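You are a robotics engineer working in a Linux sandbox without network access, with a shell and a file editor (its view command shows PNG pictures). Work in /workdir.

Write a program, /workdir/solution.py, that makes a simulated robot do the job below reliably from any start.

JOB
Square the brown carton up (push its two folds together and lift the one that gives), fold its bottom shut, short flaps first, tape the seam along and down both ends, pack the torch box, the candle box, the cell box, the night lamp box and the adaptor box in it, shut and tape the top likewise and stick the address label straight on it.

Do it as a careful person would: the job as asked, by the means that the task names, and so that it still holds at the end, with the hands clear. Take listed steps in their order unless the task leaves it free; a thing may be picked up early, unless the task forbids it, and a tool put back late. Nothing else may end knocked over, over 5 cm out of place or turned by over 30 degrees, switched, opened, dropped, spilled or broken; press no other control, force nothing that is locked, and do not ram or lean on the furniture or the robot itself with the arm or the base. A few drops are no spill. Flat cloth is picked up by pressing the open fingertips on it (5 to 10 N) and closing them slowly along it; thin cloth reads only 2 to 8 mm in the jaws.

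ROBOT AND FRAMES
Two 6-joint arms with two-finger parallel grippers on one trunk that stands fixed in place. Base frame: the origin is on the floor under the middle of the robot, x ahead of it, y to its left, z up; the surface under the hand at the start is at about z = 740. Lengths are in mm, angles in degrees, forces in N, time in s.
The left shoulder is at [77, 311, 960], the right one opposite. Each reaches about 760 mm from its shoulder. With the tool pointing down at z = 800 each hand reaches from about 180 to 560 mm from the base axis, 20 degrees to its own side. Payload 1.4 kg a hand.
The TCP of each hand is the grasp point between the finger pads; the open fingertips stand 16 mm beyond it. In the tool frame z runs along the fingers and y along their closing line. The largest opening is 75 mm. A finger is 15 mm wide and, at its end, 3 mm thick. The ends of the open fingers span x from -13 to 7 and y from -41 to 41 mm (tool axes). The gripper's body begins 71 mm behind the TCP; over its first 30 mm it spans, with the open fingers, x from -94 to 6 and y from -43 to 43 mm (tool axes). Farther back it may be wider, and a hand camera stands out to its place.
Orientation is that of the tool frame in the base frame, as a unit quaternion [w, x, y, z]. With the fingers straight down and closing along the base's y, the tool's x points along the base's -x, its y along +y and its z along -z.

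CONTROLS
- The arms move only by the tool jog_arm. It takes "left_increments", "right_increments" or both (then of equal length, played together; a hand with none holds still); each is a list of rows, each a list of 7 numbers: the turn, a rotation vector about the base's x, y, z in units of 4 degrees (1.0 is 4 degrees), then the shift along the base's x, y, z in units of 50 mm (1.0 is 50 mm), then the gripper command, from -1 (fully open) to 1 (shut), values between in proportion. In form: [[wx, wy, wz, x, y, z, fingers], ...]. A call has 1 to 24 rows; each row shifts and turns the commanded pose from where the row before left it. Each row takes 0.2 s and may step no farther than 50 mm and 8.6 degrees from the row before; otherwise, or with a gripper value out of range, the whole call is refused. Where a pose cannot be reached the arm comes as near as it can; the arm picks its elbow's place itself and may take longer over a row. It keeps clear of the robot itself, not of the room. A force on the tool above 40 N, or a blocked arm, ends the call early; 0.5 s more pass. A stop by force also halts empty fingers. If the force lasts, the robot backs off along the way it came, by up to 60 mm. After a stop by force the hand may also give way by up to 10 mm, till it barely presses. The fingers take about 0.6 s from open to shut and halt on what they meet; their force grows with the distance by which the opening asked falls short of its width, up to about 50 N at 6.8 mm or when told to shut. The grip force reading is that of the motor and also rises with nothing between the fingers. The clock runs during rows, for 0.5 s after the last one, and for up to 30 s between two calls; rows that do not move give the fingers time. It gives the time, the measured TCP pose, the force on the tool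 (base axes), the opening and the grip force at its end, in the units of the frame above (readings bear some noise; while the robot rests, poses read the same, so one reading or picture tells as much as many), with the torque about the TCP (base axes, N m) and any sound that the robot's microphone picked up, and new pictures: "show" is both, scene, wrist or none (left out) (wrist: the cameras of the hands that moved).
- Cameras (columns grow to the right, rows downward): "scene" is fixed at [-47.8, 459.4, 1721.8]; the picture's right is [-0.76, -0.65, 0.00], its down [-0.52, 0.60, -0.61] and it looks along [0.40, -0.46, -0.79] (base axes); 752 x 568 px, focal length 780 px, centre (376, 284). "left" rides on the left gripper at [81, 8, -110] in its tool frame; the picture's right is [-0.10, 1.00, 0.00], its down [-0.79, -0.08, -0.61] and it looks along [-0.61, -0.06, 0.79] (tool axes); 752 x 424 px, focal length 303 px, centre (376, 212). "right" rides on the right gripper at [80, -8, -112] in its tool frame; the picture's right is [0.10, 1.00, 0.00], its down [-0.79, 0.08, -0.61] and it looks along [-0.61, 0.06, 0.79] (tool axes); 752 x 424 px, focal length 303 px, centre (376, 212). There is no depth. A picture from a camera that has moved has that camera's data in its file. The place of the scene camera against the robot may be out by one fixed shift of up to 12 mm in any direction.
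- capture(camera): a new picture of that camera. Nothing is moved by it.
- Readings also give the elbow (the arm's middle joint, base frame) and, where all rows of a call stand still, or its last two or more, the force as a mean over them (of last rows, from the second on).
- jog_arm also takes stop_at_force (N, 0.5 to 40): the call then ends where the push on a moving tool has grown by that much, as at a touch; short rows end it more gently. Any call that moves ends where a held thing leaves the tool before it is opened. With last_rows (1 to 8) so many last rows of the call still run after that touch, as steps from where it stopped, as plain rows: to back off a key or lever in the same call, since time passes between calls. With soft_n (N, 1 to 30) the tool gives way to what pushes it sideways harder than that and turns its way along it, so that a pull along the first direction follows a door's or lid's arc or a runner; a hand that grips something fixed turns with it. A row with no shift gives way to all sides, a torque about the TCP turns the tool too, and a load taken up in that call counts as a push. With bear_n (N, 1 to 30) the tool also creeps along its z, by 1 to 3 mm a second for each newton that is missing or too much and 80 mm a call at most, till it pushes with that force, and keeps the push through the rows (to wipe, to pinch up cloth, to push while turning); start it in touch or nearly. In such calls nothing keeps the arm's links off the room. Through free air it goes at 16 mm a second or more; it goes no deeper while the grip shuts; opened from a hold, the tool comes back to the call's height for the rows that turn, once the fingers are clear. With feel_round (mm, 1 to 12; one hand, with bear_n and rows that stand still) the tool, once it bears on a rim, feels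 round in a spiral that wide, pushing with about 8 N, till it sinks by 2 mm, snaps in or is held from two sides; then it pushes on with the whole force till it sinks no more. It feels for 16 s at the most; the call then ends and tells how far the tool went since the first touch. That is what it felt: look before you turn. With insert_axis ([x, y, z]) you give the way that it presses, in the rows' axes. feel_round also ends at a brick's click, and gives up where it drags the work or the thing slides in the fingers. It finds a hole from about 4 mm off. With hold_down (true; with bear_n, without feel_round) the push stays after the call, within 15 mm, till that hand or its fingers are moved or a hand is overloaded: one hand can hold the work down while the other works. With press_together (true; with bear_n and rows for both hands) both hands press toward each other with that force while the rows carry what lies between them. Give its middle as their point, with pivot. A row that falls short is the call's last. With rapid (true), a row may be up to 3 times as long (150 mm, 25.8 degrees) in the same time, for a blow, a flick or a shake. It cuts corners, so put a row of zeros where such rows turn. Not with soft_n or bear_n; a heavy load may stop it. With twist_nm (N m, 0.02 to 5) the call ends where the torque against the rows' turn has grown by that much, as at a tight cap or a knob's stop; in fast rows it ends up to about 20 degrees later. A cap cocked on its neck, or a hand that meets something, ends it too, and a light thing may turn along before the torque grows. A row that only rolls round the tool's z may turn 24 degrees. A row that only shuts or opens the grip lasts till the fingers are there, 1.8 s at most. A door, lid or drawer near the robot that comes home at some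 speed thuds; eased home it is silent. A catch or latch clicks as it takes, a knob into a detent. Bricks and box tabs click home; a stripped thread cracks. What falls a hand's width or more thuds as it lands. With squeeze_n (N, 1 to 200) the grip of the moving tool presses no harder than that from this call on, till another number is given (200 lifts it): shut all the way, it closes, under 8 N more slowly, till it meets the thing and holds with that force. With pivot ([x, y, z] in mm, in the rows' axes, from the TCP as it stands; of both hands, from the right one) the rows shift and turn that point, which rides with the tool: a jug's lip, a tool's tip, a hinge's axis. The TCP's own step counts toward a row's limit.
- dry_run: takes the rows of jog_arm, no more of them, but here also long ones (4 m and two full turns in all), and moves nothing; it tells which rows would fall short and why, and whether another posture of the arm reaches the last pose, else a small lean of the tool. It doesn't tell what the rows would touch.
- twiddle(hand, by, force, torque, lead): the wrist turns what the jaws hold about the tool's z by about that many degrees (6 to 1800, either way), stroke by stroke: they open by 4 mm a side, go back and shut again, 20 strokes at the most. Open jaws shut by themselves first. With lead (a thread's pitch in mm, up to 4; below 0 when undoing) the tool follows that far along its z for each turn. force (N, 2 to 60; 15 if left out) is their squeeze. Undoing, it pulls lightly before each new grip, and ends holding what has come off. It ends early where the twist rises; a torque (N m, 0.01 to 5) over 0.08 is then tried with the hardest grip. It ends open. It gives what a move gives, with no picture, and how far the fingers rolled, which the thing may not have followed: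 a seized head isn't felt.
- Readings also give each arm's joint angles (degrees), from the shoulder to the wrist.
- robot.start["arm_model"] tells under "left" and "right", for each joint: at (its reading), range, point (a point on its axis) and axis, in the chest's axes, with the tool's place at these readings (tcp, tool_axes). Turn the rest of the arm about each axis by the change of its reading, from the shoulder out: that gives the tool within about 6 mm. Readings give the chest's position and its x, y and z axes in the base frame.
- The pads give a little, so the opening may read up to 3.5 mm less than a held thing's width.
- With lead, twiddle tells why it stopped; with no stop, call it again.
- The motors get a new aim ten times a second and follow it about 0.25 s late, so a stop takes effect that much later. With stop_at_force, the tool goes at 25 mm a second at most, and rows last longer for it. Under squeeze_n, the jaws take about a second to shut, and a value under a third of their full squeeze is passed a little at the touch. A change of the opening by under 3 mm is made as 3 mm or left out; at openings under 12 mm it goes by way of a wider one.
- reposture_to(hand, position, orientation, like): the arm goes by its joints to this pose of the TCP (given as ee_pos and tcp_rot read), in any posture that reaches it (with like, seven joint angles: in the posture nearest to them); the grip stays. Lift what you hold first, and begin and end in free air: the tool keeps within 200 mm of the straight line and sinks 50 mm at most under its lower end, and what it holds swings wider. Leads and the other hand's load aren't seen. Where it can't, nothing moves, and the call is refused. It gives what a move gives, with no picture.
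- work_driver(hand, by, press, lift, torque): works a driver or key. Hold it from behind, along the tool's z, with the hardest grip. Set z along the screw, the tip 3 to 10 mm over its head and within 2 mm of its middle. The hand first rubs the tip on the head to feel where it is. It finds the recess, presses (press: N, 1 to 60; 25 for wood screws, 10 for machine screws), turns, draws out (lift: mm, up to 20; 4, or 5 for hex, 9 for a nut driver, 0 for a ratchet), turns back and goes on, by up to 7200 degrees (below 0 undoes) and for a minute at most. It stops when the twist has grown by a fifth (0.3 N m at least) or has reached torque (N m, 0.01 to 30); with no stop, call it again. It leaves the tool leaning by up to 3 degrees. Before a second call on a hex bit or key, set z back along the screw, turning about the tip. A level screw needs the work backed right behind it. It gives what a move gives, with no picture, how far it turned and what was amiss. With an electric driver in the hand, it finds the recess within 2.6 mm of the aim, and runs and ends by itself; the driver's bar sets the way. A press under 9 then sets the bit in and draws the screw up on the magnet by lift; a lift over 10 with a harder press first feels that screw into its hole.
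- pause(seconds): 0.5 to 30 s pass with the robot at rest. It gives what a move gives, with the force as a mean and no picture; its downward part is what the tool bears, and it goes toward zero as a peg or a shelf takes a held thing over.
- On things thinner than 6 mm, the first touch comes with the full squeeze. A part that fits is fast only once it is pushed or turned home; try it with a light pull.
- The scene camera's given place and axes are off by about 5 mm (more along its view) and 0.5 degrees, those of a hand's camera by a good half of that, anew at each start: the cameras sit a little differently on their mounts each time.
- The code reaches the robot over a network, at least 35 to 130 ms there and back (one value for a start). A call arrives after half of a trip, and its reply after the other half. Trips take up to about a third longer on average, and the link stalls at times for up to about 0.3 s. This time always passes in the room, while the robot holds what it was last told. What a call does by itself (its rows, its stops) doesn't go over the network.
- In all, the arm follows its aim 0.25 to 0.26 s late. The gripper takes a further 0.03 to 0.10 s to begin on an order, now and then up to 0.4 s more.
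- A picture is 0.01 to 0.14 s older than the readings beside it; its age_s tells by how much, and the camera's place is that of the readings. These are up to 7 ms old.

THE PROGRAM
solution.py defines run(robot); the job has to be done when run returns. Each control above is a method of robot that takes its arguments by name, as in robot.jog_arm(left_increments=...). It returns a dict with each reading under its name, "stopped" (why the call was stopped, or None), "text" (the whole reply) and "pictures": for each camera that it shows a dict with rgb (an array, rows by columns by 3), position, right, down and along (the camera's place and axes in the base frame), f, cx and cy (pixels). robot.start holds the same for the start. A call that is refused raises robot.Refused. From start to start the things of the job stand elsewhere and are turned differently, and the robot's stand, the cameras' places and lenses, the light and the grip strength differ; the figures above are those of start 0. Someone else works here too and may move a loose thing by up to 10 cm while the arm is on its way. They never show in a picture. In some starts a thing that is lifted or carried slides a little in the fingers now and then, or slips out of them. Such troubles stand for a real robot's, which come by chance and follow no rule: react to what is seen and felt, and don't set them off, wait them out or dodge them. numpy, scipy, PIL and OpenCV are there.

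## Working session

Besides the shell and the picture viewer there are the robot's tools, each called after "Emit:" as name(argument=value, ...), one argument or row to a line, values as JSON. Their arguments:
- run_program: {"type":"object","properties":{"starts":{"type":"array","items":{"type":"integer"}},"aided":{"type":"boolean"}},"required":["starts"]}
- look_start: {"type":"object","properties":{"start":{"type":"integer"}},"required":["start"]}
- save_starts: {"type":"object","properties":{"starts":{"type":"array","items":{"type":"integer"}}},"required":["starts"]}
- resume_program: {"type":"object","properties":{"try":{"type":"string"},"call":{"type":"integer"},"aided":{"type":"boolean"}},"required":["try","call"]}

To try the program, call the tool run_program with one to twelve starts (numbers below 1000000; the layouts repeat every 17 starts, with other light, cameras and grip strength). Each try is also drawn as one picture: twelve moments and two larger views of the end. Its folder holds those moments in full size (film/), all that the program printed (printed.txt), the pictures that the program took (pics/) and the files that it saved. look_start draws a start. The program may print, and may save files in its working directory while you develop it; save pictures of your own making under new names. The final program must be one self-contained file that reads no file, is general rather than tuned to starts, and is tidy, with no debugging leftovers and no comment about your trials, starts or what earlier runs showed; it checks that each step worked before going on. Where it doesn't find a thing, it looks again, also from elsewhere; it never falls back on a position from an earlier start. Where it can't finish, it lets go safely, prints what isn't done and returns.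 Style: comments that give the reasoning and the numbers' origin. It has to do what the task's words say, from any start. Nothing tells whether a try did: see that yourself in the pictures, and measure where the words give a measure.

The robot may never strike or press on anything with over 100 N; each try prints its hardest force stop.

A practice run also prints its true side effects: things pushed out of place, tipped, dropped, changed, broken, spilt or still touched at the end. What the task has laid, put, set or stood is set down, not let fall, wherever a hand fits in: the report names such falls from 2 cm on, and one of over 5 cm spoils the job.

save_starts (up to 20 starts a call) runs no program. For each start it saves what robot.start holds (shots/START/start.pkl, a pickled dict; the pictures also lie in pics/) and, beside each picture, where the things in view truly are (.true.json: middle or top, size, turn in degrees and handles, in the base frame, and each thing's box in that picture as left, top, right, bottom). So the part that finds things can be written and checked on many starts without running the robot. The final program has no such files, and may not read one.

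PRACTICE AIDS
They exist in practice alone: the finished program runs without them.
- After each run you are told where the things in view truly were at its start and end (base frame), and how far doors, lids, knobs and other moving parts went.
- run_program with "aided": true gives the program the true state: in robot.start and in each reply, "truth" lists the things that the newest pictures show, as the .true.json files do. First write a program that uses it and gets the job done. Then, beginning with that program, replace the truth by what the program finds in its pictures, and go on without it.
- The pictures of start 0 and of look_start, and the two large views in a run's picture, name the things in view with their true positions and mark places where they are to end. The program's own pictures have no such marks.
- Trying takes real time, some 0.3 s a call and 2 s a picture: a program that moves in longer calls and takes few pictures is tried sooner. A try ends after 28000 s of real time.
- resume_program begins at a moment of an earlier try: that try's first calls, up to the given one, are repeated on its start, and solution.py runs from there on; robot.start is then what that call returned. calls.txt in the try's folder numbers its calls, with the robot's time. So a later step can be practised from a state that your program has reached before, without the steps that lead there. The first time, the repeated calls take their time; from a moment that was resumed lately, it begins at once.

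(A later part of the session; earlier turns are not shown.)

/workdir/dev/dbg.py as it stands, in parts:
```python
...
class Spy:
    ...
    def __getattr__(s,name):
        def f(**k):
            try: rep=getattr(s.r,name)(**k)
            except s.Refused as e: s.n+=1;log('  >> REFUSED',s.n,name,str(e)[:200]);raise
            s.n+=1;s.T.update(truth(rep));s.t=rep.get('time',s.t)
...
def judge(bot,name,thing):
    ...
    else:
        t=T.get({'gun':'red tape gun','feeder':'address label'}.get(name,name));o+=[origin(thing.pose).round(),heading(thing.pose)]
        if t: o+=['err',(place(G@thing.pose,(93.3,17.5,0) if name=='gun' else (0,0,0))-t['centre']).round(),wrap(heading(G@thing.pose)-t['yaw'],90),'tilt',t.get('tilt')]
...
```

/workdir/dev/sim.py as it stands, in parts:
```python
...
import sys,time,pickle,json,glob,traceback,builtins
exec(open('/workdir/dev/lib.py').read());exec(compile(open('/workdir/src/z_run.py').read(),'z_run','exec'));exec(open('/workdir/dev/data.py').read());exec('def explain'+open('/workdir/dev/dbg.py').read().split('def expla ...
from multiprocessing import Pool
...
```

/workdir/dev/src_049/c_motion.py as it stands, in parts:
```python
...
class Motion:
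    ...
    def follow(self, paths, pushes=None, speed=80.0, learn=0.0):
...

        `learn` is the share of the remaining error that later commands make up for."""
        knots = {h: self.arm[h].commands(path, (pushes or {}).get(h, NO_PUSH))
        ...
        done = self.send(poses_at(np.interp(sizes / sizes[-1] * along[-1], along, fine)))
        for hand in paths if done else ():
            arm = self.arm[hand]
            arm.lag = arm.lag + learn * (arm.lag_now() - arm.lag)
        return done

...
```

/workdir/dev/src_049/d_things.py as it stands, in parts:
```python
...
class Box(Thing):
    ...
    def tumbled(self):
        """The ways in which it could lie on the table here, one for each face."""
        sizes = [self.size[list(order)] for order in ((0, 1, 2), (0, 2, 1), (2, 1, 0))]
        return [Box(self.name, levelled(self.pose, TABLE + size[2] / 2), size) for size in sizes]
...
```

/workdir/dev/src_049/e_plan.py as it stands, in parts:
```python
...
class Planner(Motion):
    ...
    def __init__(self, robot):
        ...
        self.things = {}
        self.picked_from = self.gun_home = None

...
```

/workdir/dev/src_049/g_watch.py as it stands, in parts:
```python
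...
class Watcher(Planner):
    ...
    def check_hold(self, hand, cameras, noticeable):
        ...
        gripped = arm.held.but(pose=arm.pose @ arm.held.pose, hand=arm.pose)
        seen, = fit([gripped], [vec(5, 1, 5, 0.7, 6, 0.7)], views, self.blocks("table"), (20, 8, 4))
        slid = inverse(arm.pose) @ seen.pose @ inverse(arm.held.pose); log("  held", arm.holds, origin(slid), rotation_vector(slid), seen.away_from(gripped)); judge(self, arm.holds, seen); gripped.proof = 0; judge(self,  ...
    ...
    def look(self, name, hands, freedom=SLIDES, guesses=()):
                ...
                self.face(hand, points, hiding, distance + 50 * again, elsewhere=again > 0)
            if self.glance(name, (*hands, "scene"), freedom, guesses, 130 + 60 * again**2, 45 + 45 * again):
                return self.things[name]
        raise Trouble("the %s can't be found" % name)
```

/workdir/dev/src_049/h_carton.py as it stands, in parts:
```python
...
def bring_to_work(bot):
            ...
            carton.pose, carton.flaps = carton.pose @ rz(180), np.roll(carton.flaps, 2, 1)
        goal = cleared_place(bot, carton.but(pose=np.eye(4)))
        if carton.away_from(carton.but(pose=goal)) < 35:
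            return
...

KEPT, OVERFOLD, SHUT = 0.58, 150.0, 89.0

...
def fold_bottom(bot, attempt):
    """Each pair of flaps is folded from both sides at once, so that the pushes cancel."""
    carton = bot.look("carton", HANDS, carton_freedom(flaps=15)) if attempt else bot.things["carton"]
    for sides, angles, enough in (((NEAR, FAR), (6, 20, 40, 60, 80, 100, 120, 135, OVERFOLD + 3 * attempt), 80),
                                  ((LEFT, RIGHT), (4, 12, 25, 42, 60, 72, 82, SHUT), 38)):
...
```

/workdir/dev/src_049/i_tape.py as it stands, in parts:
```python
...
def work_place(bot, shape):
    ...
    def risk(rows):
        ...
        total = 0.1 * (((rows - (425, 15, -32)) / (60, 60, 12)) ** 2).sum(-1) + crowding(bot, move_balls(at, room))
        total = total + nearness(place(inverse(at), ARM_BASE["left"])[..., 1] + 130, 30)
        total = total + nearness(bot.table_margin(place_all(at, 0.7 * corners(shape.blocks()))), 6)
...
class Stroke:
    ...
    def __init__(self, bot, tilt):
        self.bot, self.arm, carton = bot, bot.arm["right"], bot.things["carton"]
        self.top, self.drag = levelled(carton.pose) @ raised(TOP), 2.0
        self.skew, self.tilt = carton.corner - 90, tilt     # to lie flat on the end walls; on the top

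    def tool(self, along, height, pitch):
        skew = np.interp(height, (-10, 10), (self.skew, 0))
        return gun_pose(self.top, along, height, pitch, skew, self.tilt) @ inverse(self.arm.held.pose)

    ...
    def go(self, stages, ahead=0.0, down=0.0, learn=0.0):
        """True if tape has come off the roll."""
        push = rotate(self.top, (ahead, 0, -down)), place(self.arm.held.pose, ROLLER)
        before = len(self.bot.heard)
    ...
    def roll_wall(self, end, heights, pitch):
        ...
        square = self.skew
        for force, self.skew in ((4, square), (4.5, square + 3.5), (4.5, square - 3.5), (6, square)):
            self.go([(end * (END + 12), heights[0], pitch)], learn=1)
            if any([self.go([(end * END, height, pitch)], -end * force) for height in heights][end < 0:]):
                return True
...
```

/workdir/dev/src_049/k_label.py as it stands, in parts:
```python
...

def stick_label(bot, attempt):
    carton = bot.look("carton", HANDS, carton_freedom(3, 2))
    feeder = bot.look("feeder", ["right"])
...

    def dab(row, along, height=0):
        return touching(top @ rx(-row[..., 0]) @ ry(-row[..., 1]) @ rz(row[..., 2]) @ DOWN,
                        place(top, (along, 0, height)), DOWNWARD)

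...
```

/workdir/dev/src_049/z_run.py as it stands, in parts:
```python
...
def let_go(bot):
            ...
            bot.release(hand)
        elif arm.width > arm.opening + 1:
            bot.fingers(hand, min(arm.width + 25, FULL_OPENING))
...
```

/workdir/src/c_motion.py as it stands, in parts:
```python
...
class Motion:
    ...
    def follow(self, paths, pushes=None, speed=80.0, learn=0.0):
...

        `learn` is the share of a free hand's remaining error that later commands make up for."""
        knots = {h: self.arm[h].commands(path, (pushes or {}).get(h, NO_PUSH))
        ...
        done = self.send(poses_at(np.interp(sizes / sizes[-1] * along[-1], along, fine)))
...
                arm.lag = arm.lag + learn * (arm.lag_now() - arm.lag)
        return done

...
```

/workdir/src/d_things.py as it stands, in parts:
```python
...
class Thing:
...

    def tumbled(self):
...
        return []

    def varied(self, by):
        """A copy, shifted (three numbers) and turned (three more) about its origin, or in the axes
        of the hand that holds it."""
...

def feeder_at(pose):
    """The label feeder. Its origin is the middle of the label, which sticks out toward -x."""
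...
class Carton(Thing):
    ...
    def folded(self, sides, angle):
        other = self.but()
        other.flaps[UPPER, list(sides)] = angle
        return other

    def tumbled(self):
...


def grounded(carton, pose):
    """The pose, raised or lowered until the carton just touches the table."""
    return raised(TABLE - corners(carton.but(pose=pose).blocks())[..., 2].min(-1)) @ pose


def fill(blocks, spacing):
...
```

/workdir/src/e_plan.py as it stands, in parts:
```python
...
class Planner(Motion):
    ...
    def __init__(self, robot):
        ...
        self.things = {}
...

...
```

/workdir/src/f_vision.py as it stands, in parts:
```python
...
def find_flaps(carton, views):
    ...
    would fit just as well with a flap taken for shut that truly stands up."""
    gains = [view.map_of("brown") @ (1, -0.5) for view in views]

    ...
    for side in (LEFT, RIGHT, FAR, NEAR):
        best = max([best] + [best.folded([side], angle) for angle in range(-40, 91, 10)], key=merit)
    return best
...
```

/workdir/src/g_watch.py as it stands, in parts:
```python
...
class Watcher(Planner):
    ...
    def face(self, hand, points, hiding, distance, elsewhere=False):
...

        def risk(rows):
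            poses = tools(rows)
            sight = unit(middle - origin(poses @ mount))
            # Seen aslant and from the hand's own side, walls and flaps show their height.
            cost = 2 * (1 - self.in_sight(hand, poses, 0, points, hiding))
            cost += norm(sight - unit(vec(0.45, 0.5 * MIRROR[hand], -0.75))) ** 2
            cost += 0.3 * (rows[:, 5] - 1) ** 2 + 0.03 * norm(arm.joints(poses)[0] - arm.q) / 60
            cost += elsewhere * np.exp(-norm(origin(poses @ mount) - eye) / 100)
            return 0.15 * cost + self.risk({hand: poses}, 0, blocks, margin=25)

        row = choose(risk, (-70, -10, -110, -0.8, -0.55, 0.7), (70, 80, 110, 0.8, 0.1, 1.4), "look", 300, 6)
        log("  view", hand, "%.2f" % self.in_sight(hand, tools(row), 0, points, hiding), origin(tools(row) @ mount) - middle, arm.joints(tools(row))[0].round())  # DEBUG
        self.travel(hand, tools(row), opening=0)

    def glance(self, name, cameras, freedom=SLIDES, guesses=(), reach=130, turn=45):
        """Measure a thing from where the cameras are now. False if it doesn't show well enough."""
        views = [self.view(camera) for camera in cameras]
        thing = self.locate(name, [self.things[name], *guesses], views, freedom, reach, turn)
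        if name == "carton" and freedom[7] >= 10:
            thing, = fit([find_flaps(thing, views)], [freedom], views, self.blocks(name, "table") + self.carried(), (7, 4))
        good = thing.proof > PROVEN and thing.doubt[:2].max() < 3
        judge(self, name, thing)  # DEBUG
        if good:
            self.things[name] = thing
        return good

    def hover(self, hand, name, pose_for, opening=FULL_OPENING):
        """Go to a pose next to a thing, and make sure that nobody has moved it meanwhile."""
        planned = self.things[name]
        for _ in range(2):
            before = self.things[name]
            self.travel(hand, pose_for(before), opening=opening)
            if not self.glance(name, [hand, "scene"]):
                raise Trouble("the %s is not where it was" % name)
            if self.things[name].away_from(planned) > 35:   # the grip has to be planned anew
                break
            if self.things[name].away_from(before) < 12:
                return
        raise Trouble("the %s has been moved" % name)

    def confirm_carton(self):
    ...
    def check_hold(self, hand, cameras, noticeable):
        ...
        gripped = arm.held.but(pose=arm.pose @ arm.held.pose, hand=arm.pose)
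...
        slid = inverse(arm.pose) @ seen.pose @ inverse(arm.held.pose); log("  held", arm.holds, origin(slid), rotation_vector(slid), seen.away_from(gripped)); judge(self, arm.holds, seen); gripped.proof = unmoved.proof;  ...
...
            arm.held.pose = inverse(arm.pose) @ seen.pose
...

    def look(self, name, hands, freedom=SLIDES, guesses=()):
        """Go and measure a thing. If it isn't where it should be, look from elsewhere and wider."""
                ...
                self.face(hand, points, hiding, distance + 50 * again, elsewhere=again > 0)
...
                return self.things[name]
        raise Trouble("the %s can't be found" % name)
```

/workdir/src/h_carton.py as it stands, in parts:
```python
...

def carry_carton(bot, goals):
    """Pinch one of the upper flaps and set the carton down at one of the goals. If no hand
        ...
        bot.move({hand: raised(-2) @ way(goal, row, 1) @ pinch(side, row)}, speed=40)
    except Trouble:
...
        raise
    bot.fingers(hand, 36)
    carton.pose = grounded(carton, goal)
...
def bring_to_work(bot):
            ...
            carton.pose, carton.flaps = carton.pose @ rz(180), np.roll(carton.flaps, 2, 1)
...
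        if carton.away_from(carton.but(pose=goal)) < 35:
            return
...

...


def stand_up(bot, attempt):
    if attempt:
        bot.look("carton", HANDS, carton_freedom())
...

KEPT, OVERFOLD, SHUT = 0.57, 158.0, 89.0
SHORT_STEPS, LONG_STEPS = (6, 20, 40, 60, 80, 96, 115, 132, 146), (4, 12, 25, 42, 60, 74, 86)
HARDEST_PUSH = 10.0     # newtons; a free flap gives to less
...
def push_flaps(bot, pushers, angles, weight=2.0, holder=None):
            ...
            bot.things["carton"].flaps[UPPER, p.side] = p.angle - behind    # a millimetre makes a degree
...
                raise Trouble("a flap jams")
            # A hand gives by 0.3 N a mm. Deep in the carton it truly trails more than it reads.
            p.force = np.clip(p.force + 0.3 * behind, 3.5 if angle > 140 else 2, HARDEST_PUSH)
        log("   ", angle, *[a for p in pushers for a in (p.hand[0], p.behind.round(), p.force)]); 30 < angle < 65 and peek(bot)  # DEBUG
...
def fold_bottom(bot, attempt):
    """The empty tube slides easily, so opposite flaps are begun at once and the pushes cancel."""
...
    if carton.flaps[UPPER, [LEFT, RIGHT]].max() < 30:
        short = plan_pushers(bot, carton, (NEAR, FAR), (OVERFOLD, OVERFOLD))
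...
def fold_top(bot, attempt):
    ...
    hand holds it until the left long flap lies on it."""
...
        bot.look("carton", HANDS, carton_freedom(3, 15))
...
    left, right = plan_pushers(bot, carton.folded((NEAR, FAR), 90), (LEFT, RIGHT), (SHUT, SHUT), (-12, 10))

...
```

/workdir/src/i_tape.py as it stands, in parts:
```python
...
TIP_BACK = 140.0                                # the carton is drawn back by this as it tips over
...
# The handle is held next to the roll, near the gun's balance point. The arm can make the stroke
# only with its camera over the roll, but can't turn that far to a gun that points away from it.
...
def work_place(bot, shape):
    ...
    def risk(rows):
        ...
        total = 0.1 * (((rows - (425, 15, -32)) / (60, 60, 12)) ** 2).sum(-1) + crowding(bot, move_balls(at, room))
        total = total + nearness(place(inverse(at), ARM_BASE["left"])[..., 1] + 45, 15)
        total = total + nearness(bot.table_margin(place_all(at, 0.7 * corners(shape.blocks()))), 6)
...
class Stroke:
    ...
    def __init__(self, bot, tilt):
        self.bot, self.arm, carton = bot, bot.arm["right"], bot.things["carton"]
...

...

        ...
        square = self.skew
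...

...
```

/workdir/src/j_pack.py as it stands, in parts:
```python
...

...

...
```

View /tmp/m.png

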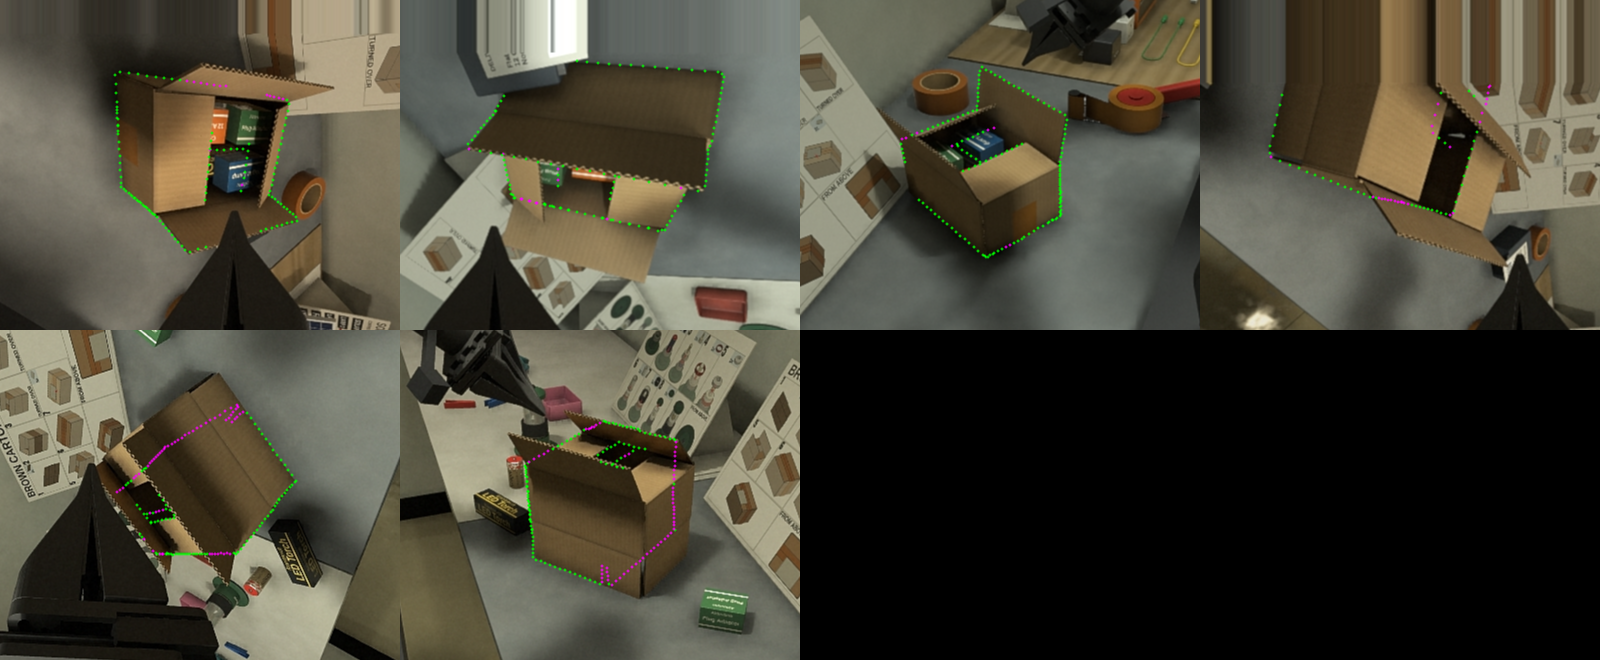

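```bash
cd /workdir; export OMP_NUM_THREADS=1 OPENBLAS_NUM_THREADS=1; cat > /tmp/e4.py <<'EOF'
exec(open('/workdir/dev/ed.py').read())
sub('f_','range(-10, 91, 10)','range(-40, 91, 10)')
sub('d_','''    def varied(self, by):
        """A copy, shifted''','''    def tumbled(self):
        """The other ways in which it could lie here after a mishap."""
        return []

    def varied(self, by):
        """A copy, shifted''',
'''        """The ways in which it could lie on the table here, one for each face."""
''','',
'''        other.flaps[UPPER, list(sides)] = angle
        return other

''','''        other.flaps[UPPER, list(sides)] = angle
        return other

    def tumbled(self):
        tipped = [self.pose @ turn(angle) for turn in (rx, ry) for angle in (90, -90)]
        return [self.folded((LEFT, RIGHT), 10)] + [self.but(pose=grounded(self, pose)) for pose in tipped
                                                   if abs(pose[2, 2] + self.pose[2, 2] - 1) < 0.5]


def grounded(carton, pose):
    """The pose, raised or lowered until the carton just touches the table."""
    return raised(TABLE - corners(carton.but(pose=pose).blocks())[..., 2].min(-1)) @ pose

''')
sub('g_','''            if self.glance(name, (*hands, "scene"), freedom, guesses, 130 + 60 * again**2, 45 + 45 * again):
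''','''            shapes = [*guesses, *thing.tumbled()] if again else guesses
            if self.glance(name, (*hands, "scene"), freedom, shapes, 130 + 60 * again**2, 45 + 45 * again):
''',
('        seen, = fit([gripped]','    def look('),'''        unmoved, seen = (fit([gripped], [vec(5, 1, 5, 0.7, turn, 0.7)], views, self.blocks("table"), reaches)[0]
                         for turn, reaches in ((0.3, (5,)), (6, (20, 8, 4))))
        slid = inverse(arm.pose) @ seen.pose @ inverse(arm.held.pose); log("  held", arm.holds, origin(slid), rotation_vector(slid), seen.away_from(gripped)); judge(self, arm.holds, seen); gripped.proof = unmoved.proof; judge(self, arm.holds, gripped)  # DEBUG
        if unmoved.proof < min(PROVEN, seen.proof - 0.12) and seen.proof > 0.6 and seen.away_from(gripped) > noticeable:
            arm.held.pose = inverse(arm.pose) @ seen.pose
            log("  !! hold corrected")  # DEBUG

''')
sub('e_','self.picked_from = self.gun_home = None','self.picked_from = self.gun_home = self.work_pose = None')
sub('h_',('def grounded(carton','def carry_carton'),'',
'''    finally:
        carton.pose = grounded(carton, bot.arm[hand].pose @ inverse(pinch(side, row)))
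''','''    except Trouble:
        carton.pose = min(carton.pose, grounded(carton, goal),
                          key=lambda pose: norm(origin(pose @ pinch(side, row) - bot.arm[hand].pose)))
        raise
''',
'''        goal = cleared_place(bot, carton.but(pose=np.eye(4)))
''','''        goal = bot.work_pose = cleared_place(bot, carton.but(pose=np.eye(4)))
''',
'''def stand_up(bot, attempt):
''','''def back_to_work(bot, attempt):
    """Bring the carton back if it has been pushed away and still has a flap to take it by.
    After two attempts, the work goes on where it stands."""
    carton = bot.look("carton", HANDS, carton_freedom(3, 15)) if attempt else bot.things["carton"]
    if attempt < 2 and carton.away_from(carton.but(pose=bot.work_pose)) > 60 and carton.flaps[UPPER].min() < 70:
        carry_carton(bot, [bot.work_pose])
        return bot.look("carton", HANDS, carton_freedom(3, 15))
    return carton


def stand_up(bot, attempt):
''',
'''    carton = bot.look("carton", HANDS, carton_freedom(flaps=15)) if attempt else bot.things["carton"]
    if carton.flaps[UPPER, [LEFT''','''    carton = back_to_work(bot, attempt)
    if carton.flaps[UPPER, [LEFT''',
'''    carton, far = bot.look("carton", HANDS, carton_freedom(3, 15)), None
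''','''    if not attempt:
        bot.look("carton", HANDS, carton_freedom(3, 15))
    carton, far = back_to_work(bot, attempt), None
''',
'''            if behind > 16 and p.force == HARDEST_PUSH:
''','''            if behind > 16 and p.force == HARDEST_PUSH or angle > 80 and bot.arm[p.hand].width > 0.5:
''')
sub('z_','arm.width > arm.opening + 1:','arm.width > arm.opening + 0.4:')
sub('j_','''def pack_box(name, bot, attempt):
    bot.rest("right")
''','''def pack_box(name, bot, attempt):
    back_to_work(bot, attempt)
    bot.rest("right")
''',
('''    bot.move({"left": tools(row, 0.85, 0.7)}, learn=0.6)''','''    peek(bot, "left"); log("  slot"'''),
'''    try:
        bot.move({"left": tools(row, 0.85, 0.7)}, learn=0.6)
        bot.move({"left": tools(row, 0.5, 0.25)})
        put_box(bot, "left", way_in(bot.things["carton"], box, row, 0), box.size[1] + RELEASE)
    except Trouble:
        if left.width > 8:
            raise
        bot.release("left", box.size[1] + RELEASE)      # it has slipped out, into the carton
    finally:    # on any other way out, the hand would catch on the carton
        bot.relax("left")
        way_out = [tool for tool in tools(row, 0.25, 0.5, 0.75) if origin(tool - left.pose)[2] > 0]
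        bot.move({"left": way_out + tools(row, 1)}, speed=100)
    del bot.things[name]
''')
sub('i_',
'''nearness(place(inverse(at), ARM_BASE["left"])[..., 1] + 130, 30)''','''nearness(place(inverse(at), ARM_BASE["left"])[..., 1] + 45, 15)''',
'''        self.top, self.drag = levelled(carton.pose) @ raised(TOP), 2.0
''','''        self.top, self.drag, self.hold = levelled(carton.pose) @ raised(TOP), 2.0, None
''',
'''        skew = np.interp(height, (-10, 10), (self.skew, 0))
''','''        skew = np.interp(height, (-10, 10), (self.skew + np.sign(along), 0))    # a push twists it by 1 degree
''',
('''        push = rotate(self.top, (ahead''','''        log("   ", stages'''),'''        poses, before = {"right": [self.tool(*stage) for stage in stages]}, len(self.bot.heard)
        pushes = {"right": (rotate(self.top, (ahead, 0, -down)), place(self.arm.held.pose, ROLLER))}
        if self.hold:   # the left hand takes half of the level push, or the carton would tip
            pose, spot = self.hold(0)
            poses["left"], pushes["left"] = [pose] * len(stages), (rotate(self.top, (-ahead / 2, 0, -HOLD)), spot)
        self.bot.move(poses, pushes, 60, learn)
''',
'''((4, square), (4.5, square + 3.5), (4.5, square - 3.5), (6, square))''','''((5.5, square), (6.5, square + 3.5), (6.5, square - 3.5), (7.5, square))''',
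'''self.go([(end * END, height, pitch)], -end * force)''','''self.go([(end * (END - 2) - 2, height, pitch)], -end * force)''',
('''        def risk(rows):
            return 0.02''','''def tape_seam'''),'''        def risk(rows):
            left, total = touch(rows)[0], 0.02 * ((rows[:, 2:5] / 40) ** 2).sum(-1)
            upper_arm = bot.arm["left"].balls(bot.arm["left"].joints(left)[0], opening)[..., UPPER_ARM, :]
            for tool in [self.tool(*stage) for stage in stages]:
                total = total + bot.risk({"left": left, "right": tool}, {"left": opening, "right": HANDLE[1]},
                                         bot.blocks("carton"), walls, {"right": self.arm.load})
                # The handle's tail sways by 2 cm.
                total = total + 0.5 * nearness(gap_between(upper_arm, move_balls(tool, self.arm.load)) - 5, 12)
            return total

        return partial(touch, choose(risk, low, high, "hold the carton"))

    def hold_flaps(self):
        """The left fingers press one long flap down each, which also keeps the carton from sliding."""
        bot = self.bot
        hold = self.plan_hold((-70, 0, 0, -35, 10, 0), (-40, 0, 0, 35, 50, 0), FULL_OPENING,
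                              [APPROACH[2], (60, 12, 72)])
        bot.travel("left", hold(75)[0], opening=FULL_OPENING)
        bot.confirm_carton()
        bot.settle({"left": hold(58)[0]}, 2.5)
        for height, force in ((35, 5), (18, 10), (0, HOLD)):
            bot.press("left", hold(height), force)
        log("  hold", place(inverse(self.top) @ bot.arm["left"].pose, hold(0)[1])); peek(bot)  # DEBUG
        if place(inverse(self.top) @ bot.arm["left"].pose, hold(0)[1])[2] > 12:
            raise Trouble("the flaps won't go down")
        bot.things["carton"].flaps[UPPER], self.hold = 90, hold

    def hold_aside(self):
        """Once the roller holds the flaps, the left hand moves aside to let it pass."""
        self.bot.move({"left": self.hold(30)[0]}, speed=150)
        self.hold = self.plan_hold((-20, 55, 0, 0, 0, -90), (80, 55, 55, 0, 45, 90), 0,
                                   [(60, 12, 72), (-40, 12, 55), ROUND_NEAR_EDGE[1], (-END - 12, -45, 45)])
        self.bot.travel("left", self.hold(25)[0], opening=0)
        for force in (0, HOLD):
            self.bot.press("left", self.hold(0), force)

    def run(self):
        """True if the strip went on in one piece."""
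        bot = self.bot
        bot.travel("right", self.tool(*APPROACH[0]), 150)
        bot.check_hold("right", CAMERA_ERRORS, 15)
        self.go(APPROACH[1:2], learn=0.9)
        self.hold_flaps()
        if not self.roll_wall(1, (-47, -26, -5), 85):
            raise Trouble("the tape does not stick")
        bot.heard = ""
        self.go(ROUND_FAR_EDGE)     # under load the soft wrist would shoot over the edge
        self.roll_seam(SEAM[:3])
        peek(bot); log("  truth tilt", bot.robot.T.get("red tape gun", {}).get("tilt"))  # DEBUG
        self.hold_aside()
        self.roll_seam(SEAM[3:])
        peek(bot); log("  truth tilt", bot.robot.T.get("red tape gun", {}).get("tilt"))  # DEBUG
        self.go(ROUND_NEAR_EDGE, learn=1)
        whole = self.roll_wall(-1, (-20, -35, -50), 45) and "snap" not in bot.heard
        peek(bot)  # DEBUG
        for stage in TEAR_OFF:
            self.go([stage])
        bot.move({"left": self.hold(40)[0]}, speed=150)
        return whole


''',
'''def tape_seam(bot, attempt):
''','''def tape_seam(bot, attempt):
    back_to_work(bot, attempt)
''',
'''# The handle is held next''','''HOLD = 22.0                                     # newtons; their friction on the table outdoes the gun's push
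# The handle is held next''')
sub('c_','''        for hand in paths if done else ():
            arm = self.arm[hand]
            arm.lag = arm.lag + learn * (arm.lag_now() - arm.lag)
''','''        for arm in [self.arm[hand] for hand in paths if done]:
            if not arm.push[0].any():
                arm.lag = arm.lag + learn * (arm.lag_now() - arm.lag)
''','''`learn` is the share of the remaining error that later commands make up for.''','''`learn` is the share of a free hand's remaining error that later commands make up for.''')
EOF
python /tmp/e4.py; python dev/gl.py 49.18:909; awk '/^== 13/,0' runs/050_start22/out.txt | grep -v "view" | cut -c1-230
```

```text
49.18 True see #909 carton 0.91 [509. -13. 790.] -29.6 c 91.8 [ 83. 102. 87. -10.] err [ 1. -0. -2.] | [468, -75, 792] yaw 151.0 tilt 90 bbf=90 btf=-23 fbf=90 ftf=-11 lbf=90 ltf=59 
== 13 sticking the label on call 780 t=1229 cpu=148
   see #785 carton 0.93 [425.  40. 791.] -29.5 c 92.8 [90. 89. 90. 89.] err [-1.  0. -2.] | [389, -29, 792] yaw 151.0 tilt 90 bbf=90 btf=90 fbf=90 ftf=90 lbf=90 ltf=90 lw=87 rbf=90 rtf=90 rw=87
   see #788 feeder 0.74 [ 632. -213.  815.] -1.2 err [ 1. -3.  0.] -1.1 tilt 0
  plan take the label [12.8 29.8  1. ] risk 0.21
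   see #792 feeder 0.89 [ 630. -209.  815.] 0.7 err [-2.  1.  0.] 0.9 tilt 0
  width 0.3
  plan press the label on [ 3.   6.5 90.2] risk 0.01
  >> 807 right hand out of reach, approached as far as the arm can: row 1 (row 1: the arm would meet the other arm; short by 7.0 mm and 0.0 degrees)
  >> REFUSED 808 reposture_to it found no way there; nothing moved
  >> 815 left hand out of reach, approached as far as the arm can: row 10 (row 10: the arm would meet the other arm; short by 12.0 mm and 0.0 degrees)
  >> 817 left hand out of reach, approached as far as the arm can: row 1 (row 1: the arm would meet the other arm; short by 6.0 mm and 1.0 degrees)
  >> 819 left hand out of reach, approached as far as the arm can: row 2 (row 2: the arm would meet the other arm; short by 9.0 mm and 0.0 degrees)
== end call 820 t=1284 cpu=150
   #823 [389, -29, 792] yaw 151.0 tilt 90 bbf=90 btf=90 fbf=90 ftf=90 lbf=90 ltf=90 lw=87 rbf=90 rtf=90 rw=87
END all done
```

```bash
cd /workdir; export OMP_NUM_THREADS=1 OPENBLAS_NUM_THREADS=1; cat > /tmp/t2.py <<'EOF'
__name__='x';exec(open('dev/gl.py').read())
run='049_start18';S={s['n']:s for s in shots(run)}
g=[g for g in glances(run) if g[0]+len(g[2])==909][0]
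b,V,ss=replay_bot(run,g,S);args=unpack(g[4]) if len(g)>4 else [carton_freedom(6,15)]
ff=find_flaps
def find_flaps(c,views):
    r=ff(c,views);print(c.flaps[0],r.flaps[0])
    cv2.imwrite('/tmp/m.png',np.hstack([np.uint8(255*np.clip(0.5+(v.map_of('brown')@(1,-.5)),0,1))[:212] for v in views]));return r
b.glance(g[1],g[2],*args);print(LINES)
EOF
python /tmp/t2.py
```

```text
[84.  96.7 87.1 92.6] [ 84.   96.7  87.1 -10. ]
['   see #909 carton 0.91 [509. -13. 790.] -29.6 c 91.8 [ 83. 102.  87. -10.] err [ 1. -0. -2.] | [468, -75, 792] yaw 151.0 tilt 90 bbf=90 btf=-23 fbf=90 ftf=-11 lbf=90 ltf=59 lw=88 rbf=90 rtf=85 rw=88']
```

View /tmp/m.png

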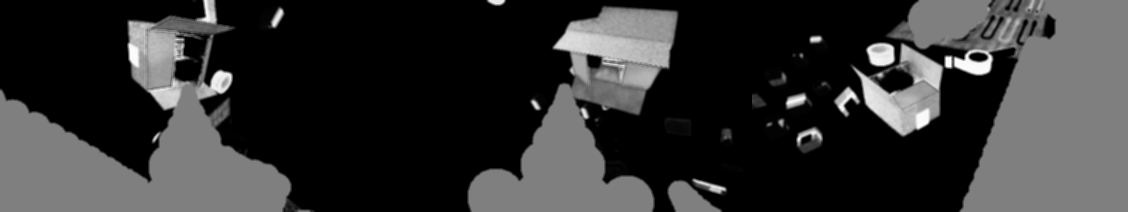

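```bash
cd /workdir; export OMP_NUM_THREADS=1 OPENBLAS_NUM_THREADS=1; cat > /tmp/e5.py <<'EOF'
exec(open('/workdir/dev/ed.py').read())
sub('f_','''view.map_of("brown") @ (1, -0.5)''','''np.minimum(view.map_of("brown"), (0.4, 1)) @ (2.5, -0.5)''')
EOF
python /tmp/e5.py; python dev/gl.py 49.18:909;  python dev/gl.py 49.18:326,355 49.33:166,189 49.31:237 | cut -c1-200; tail -24 runs/050_start22/calls.txt | tr '\n' ';'; ls runs/050_start22/film
```

```text
49.18 True see #909 carton 0.93 [509. -13. 791.] -29.5 c 91.5 [ 86. -23. 87. -11.] err [ 1. -0. -1.] | [468, -75, 792] yaw 151.0 tilt 90 bbf=90 btf=-23 fbf=90 ftf=-11 lbf=90 ltf=59 
49.18 True see #326 carton 0.93 [431. 50. 864.] -40.1 c 87.7 [92. -2. 94. -1.] err [ 2. 1. -1.] | [374, -2, 866] yaw -40.0 tilt 90 bbf=-2 lbf=93 lw=87 rbf=94 rw=87
49.18 True see #355 carton 0.89 [435. 56. 866.] -39.7 c 87.4 [91. 53. 91. 53.] err [ 1. 1. -1.] | [378, 4, 866] yaw -39.0 tilt 90 bbf=53 btf=2 fbf=53 lbf=89 lw=87 rbf=92 rw=87
49.33 True see #166 carton 0.90 [447. -9. 867.] -42.6 c 88.0 [87. -3. 85. -0.] err [-0. 3. 1.] | [383, -64, 866] yaw -41.0 tilt 90 lbf=86 lw=88 rbf=92 rw=88
49.33 True see #189 carton 0.96 [469. 32. 865.] -29.7 c 87.6 [90. 39. 86. 5.] err [ 0. 3. -1.] | [418, -33, 866] yaw -29.0 tilt 90 bbf=38 btf=8 fbf=4 lbf=86 lw=88 rbf=92 rw=88
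49.31 True see #237 carton 0.96 [449. 26. 864.] -40.7 c 89.8 [92. 38. 87. 9.] err [ 1. 2. -2.] | [396, -37, 866] yaw -41.0 tilt 90 bbf=38 btf=19 fbf=7 lbf=85 lw=90 rbf=92 rw=90
842 1255.2 s jog_arm;843 1256.2 s jog_arm;844 1258.3 s jog_arm;845 1262.1 s jog_arm;846 1263.4 s jog_arm;847 1264.7 s jog_arm;848 1266.0 s jog_arm;849 1268.2 s jog_arm;850 1268.9 s jog_arm;851 1270.9 s jog_arm;852 1272.0 s jog_arm;853 1274.0 s jog_arm;854 1274.9 s jog_arm;855 1276.9 s jog_arm;856 1277.8 s jog_arm;857 1280.4 s jog_arm;858 1281.1 s reposture_to;859 1281.9 s jog_arm;860 1282.6 s reposture_to;861 1283.6 s jog_arm;862 1284.3 s reposture_to;863 1287.9 s jog_arm;864 1293.2 s jog_arm;865 1293.3 s capture;00_0s.png
01_401s.png
02_680s.png
03_843s.png
04_935s.png
05_993s.png
06_1041s.png
07_1104s.png
08_1134s.png
09_1179s.png
10_1235s.png
11_1293s.png
```

```bash
cd /workdir; export OMP_NUM_THREADS=1 OPENBLAS_NUM_THREADS=1; cat > /tmp/e6.py <<'EOF'
exec(open('/workdir/dev/ed.py').read())
sub('k_','''def stick_label(bot, attempt):
''','''def plan_dabs(bot, label, places, right_tools):
    """How the left hand presses on the label at these places along it, clear of the right one."""
    def dab(row, along, height=0):
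        return touching(label @ rx(-row[..., 0]) @ ry(-row[..., 1]) @ rz(row[..., 2]) @ DOWN,
                        place(label, (along, 0, height)), DOWNWARD)

    def risk(rows):
        return 0.02 * ((rows[:, :2] / 30) ** 2).sum(-1) + sum(
            bot.risk({"left": dab(rows, along)[0], "right": tool}, 0, bot.blocks("carton", "label"),
                     bot.things["carton"].blocks(), margin=5) for along in places for tool in right_tools)

    return partial(dab, choose(risk, (0, -30, -150), (50, 45, 150), "press the label on"))


def lay_label(bot, attempt):
''',
('''
    def dab(row, along, height=0):
        return touching(top''',None),'''    drawn_back = top @ shift(-50, 0, 20) @ grip
    dab = plan_dabs(bot, top, [25], [bot.arm["right"].pose, drawn_back])
    bot.travel("left", dab(25, 35)[0], opening=0)
    for force in (0, 6):
        bot.press("left", dab(25), force)
    bot.fingers("right", 16)
    bot.move({"right": drawn_back}, speed=30)
    peek(bot, "left", "right")  # DEBUG
    bot.move({"left": dab(25, 50)[0]}, speed=150)
    bot.things["label"] = label_at(top @ raised(2))


def press_label(bot, attempt):
    bot.rest(*HANDS)
    dab, places = plan_dabs(bot, bot.things["label"].pose, (-47, 47), [bot.arm["right"].pose]), (47, 0, -25, -47)
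    bot.travel("left", dab(places[0], 35)[0], opening=0)
    for last, along in zip(places[:1] + places, places):
        bot.move({"left": [dab(last, 18)[0], dab(along, 18)[0], dab(along)[0]]})
        bot.press("left", dab(along), 6)
    bot.move({"left": dab(places[-1], 50)[0]}, speed=150)
    label, carton = bot.look("label", ["left"]), bot.look("carton", ["left"], carton_freedom(1, 1))
    log("  label at", origin(inverse(carton.pose) @ label.pose), heading(inverse(carton.pose) @ label.pose))  # DEBUG
    if abs(wrap(heading(label.pose) - heading(carton.pose), 180)) > 8:
        raise Trouble("the label sits askew")


''')
sub('d_','''def feeder_at(pose):''','''def label_at(pose):
    sheet = block((0, 0, 0), LABEL)
    return Thing(pose, [sheet], [("white", sheet)])


def feeder_at(pose):''')
sub('z_','''("putting the gun back", return_gun, 3), ("sticking the label on", stick_label, 3)]''','''("putting the gun back", return_gun, 3),
         ("laying the label on", lay_label, 3), ("pressing the label down", press_label, 2)]''')
sub('dev/dbg.py',"'feeder':'address label'}","'feeder':'address label','label':'address label'}",
"except s.Refused as e: s.n+=1;","except s.Refused as e: ")
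EOF
python /tmp/e6.py; timeout 560 python dev/sim.py 1,16,7,5,14,0 --over 7
```

```text
16 ok sim 827s calls 439 pics 162 cpu 115s 
     fold the flaps  risk 2.76 (| | | | | | risk0.05:0 | | | | palm:4 risk2:2) 
     !! IK leave_flaps 526 left [ 23.   53.3  25.8  80.3  46.9 -11.4] -2.6 
     turn the carton over  risk 1.39 (| | | | | joint:4 finger:-1 |) 
     !! IK tip_over 363 left [ 20.1  65.5  25.8  49.2  34.3 -20.6] -7.5 
     stand the carton  risk 0.79 (risk10:10 | | | | | | | |) 
     pack the candle box  risk 0.89 (wall:3 | wall:4 wall:4 wall:2 rim:6 rim:7 | | | |) 
     reach the cell box  risk 1.70 (risk8:3 risk150:-47 | | | | | | joint:3) 
     pack the cell box  risk 0.74 (rim:7 | rim:6 rim:9 | | | |) 
     reach the adaptor box  risk 0.88 (risk150:-80 | | | | | |) 
     fold the flaps  risk 1.87 (| | | | | | | | | | | | | | | risk0.05:0 risk0.05:0 | | | |)
1 ok sim 830s calls 453 pics 169 cpu 118s 
     square up  risk 0.88 (| | | |) 
     stand the carton  risk 0.90 (risk10:13 | | | | | | | |) 
     reach the candle box  risk 1.19 (risk10:12 risk8:7 | | | | | risk10:11 | risk10:11) 
     reach the cell box  risk 0.90 (risk10:15 | | | | | risk10:3 |) 
     reach the adaptor box  risk 0.86 (risk10:7 | | | | | |) 
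     fold the flaps  risk 2.42 (| | | | | | risk0.05:0 | | | | palm:5 risk2:2) 
     hold the carton  risk 0.81 (| | | | | | risk12:16 | |) 
     pack the candle box  risk 0.76 (wall:3 | | | | |)
5 ok sim 739s calls 401 pics 154 cpu 82s 
     fold the flaps  risk 1.83 (| | | | | | risk0.05:0 risk0.05:0 | | | |) 
     hold the carton  risk 0.71 (| | | | | | | | refusal3:3)
7 ok sim 831s calls 447 pics 164 cpu 101s 
     fold the flaps  risk 1.81 (| | | | | | risk0.05:0 risk0.05:0 | | | | risk2:3) 
     reach the candle box  risk 0.88 (risk150:-150 | | | | | |) 
     reach the torch box  risk 0.98 (risk10:10 risk150:194 | | | | | |) 
     pack the torch box  risk 0.95 (wall:3 wall:3 | wall:3 | | | |) 
     reach the adaptor box  risk 0.87 (risk150:-108 | | | | | |) 
     fold the flaps  risk 0.79 (| | | | | | finger:3 | | | | | | | | | | | | |)
14 ok sim 790s calls 420 pics 159 cpu 88s 
     fold the flaps  risk 1.72 (| | | | | | risk0.05:0 | | | | risk2:3) 
     pack the torch box  risk 0.78 (wall:3 | rim:6 rim:5 rim:6 | | | |)
0 ok sim 827s calls 449 pics 165 cpu 97s 
     fold the flaps  risk 3.20 (| | | | | | | | | | palm:-3)
```

```bash
cd /workdir; export OMP_NUM_THREADS=1 OPENBLAS_NUM_THREADS=1; cat > /tmp/e7.py <<'EOF'
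exec(open('/workdir/dev/ed.py').read())
sub('h_','KEPT, OVERFOLD, SHUT = 0.57, 158.0, 89.0','KEPT, OVERFOLD, SHUT = 0.58, 150.0, 89.0','132, 146)','132, 143)','3.5 if angle > 140','3.8 if angle > 140')
EOF
python /tmp/e7.py; grep -h "150.0 l\|lbf=1[345]" runs/049_start3[13]/out.txt runs/049_start18/out.txt | cut -c1-120; grep -h "rtf=1[345]" runs/049_start18/out.txt runs/050*/out.txt | cut -c1-130; for i in 16 1 5 7 14 0; do echo $i $(grep "plan stand the" /tmp/sim_$i.txt | sed 's/plan stand the carton//' | tr -s ' ' | tail -4); done; timeout 560 python dev/sim.py 1,16,7,5,14,0 --from 2 --to 3 --over 3
```

```text
   #193 [369, -71, 866] yaw -41.0 tilt 90 lbf=13 lw=86 rbf=9 rw=86
    150.0 l [ 0.  1. -1.] 3.0 r [-2.  3. -5.] 3.3
    150.0 l [-1.  1. -1.] 2.6 r [-2.  2. -5.] 2.8
   #203 [367, -67, 866] yaw -41.0 tilt 90 bbf=-2 fbf=-2 lbf=141 lw=88 rbf=153 rw=88
    150.0 l [ 2. -0.  0.] 3.0 r [-2.  6. -8.] 4.0
    150.0 l [-4. -0. -1.] 2.0 r [-2.  6. -7.] 3.5
   #153 [383, -64, 866] yaw -41.0 tilt 90 lbf=143 lw=88 rbf=153 rw=88
   #309 [374, -2, 866] yaw -40.0 tilt 90 btf=2 lbf=13 lw=85 rbf=10 rw=85
    150.0 l [-2.  0. -2.] 2.8 r [-3.  3. -4.] 4.0
    150.0 l [-3. -0. -2.] 2.1 r [-4.  3. -3.] 2.6
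   #319 [375, -1, 866] yaw -40.0 tilt 90 bbf=-2 btf=2 fbf=-2 lbf=147 lw=87 rbf=153 rw=87
    150.0 l [-2. -0. -3.] 2.4
   #845 [472, -72, 792] yaw 149.0 tilt 90 bbf=90 fbf=90 lbf=90 ltf=9 lw=87 rbf=90 rtf=15 rw=87
   #858 [467, -69, 792] yaw 148.0 tilt 90 bbf=90 fbf=90 lbf=90 ltf=101 lw=87 rbf=90 rtf=142 rw=87
   #572 [390, -30, 792] yaw 151.0 tilt 90 bbf=90 fbf=90 lbf=90 ltf=8 lw=87 rbf=90 rtf=14 rw=87
   #585 [389, -29, 792] yaw 151.0 tilt 90 bbf=90 fbf=90 lbf=90 ltf=101 lw=87 rbf=90 rtf=143 rw=87
16 [456.2 -40.4 -40.4] risk 0.53 [456.5 -42.8 -40.5] risk 0.53 [458.8 73.3 -27.3] risk 0.79 [457.7 71.1 -27. ] risk 0.64
1 [422.6 43.3 -36. ] risk 0.60 [420.6 44.3 -35.5] risk 0.60 [427.9 55.5 -26.9] risk 0.31 [427.6 56.2 -27.2] risk 0.31
5 [425.3 -23.1 -37.4] risk 0.25 [424.6 -22.7 -36.9] risk 0.25 [420.5 38.5 -26. ] risk 0.35 [419.4 36.7 -26.6] risk 0.35
7 [425.5 -23.3 -37.5] risk 0.25 [424.1 -20.8 -36.9] risk 0.25 [425.8 41.3 -29.7] risk 0.64 [425.8 42.1 -29.3] risk 0.34
14 [425.2 -19.7 -37.1] risk 0.25 [424. -20.8 -36.9] risk 0.25 [422. 42.5 -25.4] risk 0.33 [420.6 42.1 -25.3] risk 0.33
0 [425. -21.2 -36.9] risk 0.25 [425. -23.4 -37.2] risk 0.25 [426. 49. -28.4] risk 0.47 [425.9 50.5 -27.9] risk 0.32
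16 ok sim 189s calls 92 pics 33 cpu 10s 
     fold the flaps  risk 1.20 (| | | | | | | | | |) 
     fold the flaps  risk 0.47 (| | | | | | | |)
1 ok sim 284s calls 151 pics 50 cpu 10s 
     fold the flaps  risk 1.16 (| | | | | | | | | |) 
     fold the flaps  risk 0.39 ([-0.  0.  0.] 4.0 r [ 0. -0. -0.] 4.0)
5 ok sim 174s calls 92 pics 33 cpu 10s 
     fold the flaps  risk 1.35 (| | | | | | risk0.05:0 | | | |)
7 ok sim 223s calls 111 pics 37 cpu 10s 
     fold the flaps  risk 1.01 (| | | | | | | | | |)
0 ok sim 236s calls 121 pics 40 cpu 10s 
     fold the flaps  risk 1.00 (| | | | | | | | | |)
14 ok sim 243s calls 122 pics 40 cpu 11s 
     fold the flaps  risk 0.99 (| | | | | | | | | |) 
     fold the flaps  risk 0.40 ([-0.  0.  0.] 4.0 r [ 0.  0. -0.] 4.0)
```

```bash
cd /workdir; python dev/build.py debug && wc -c solution.py
```

```text
134519 solution.py
```

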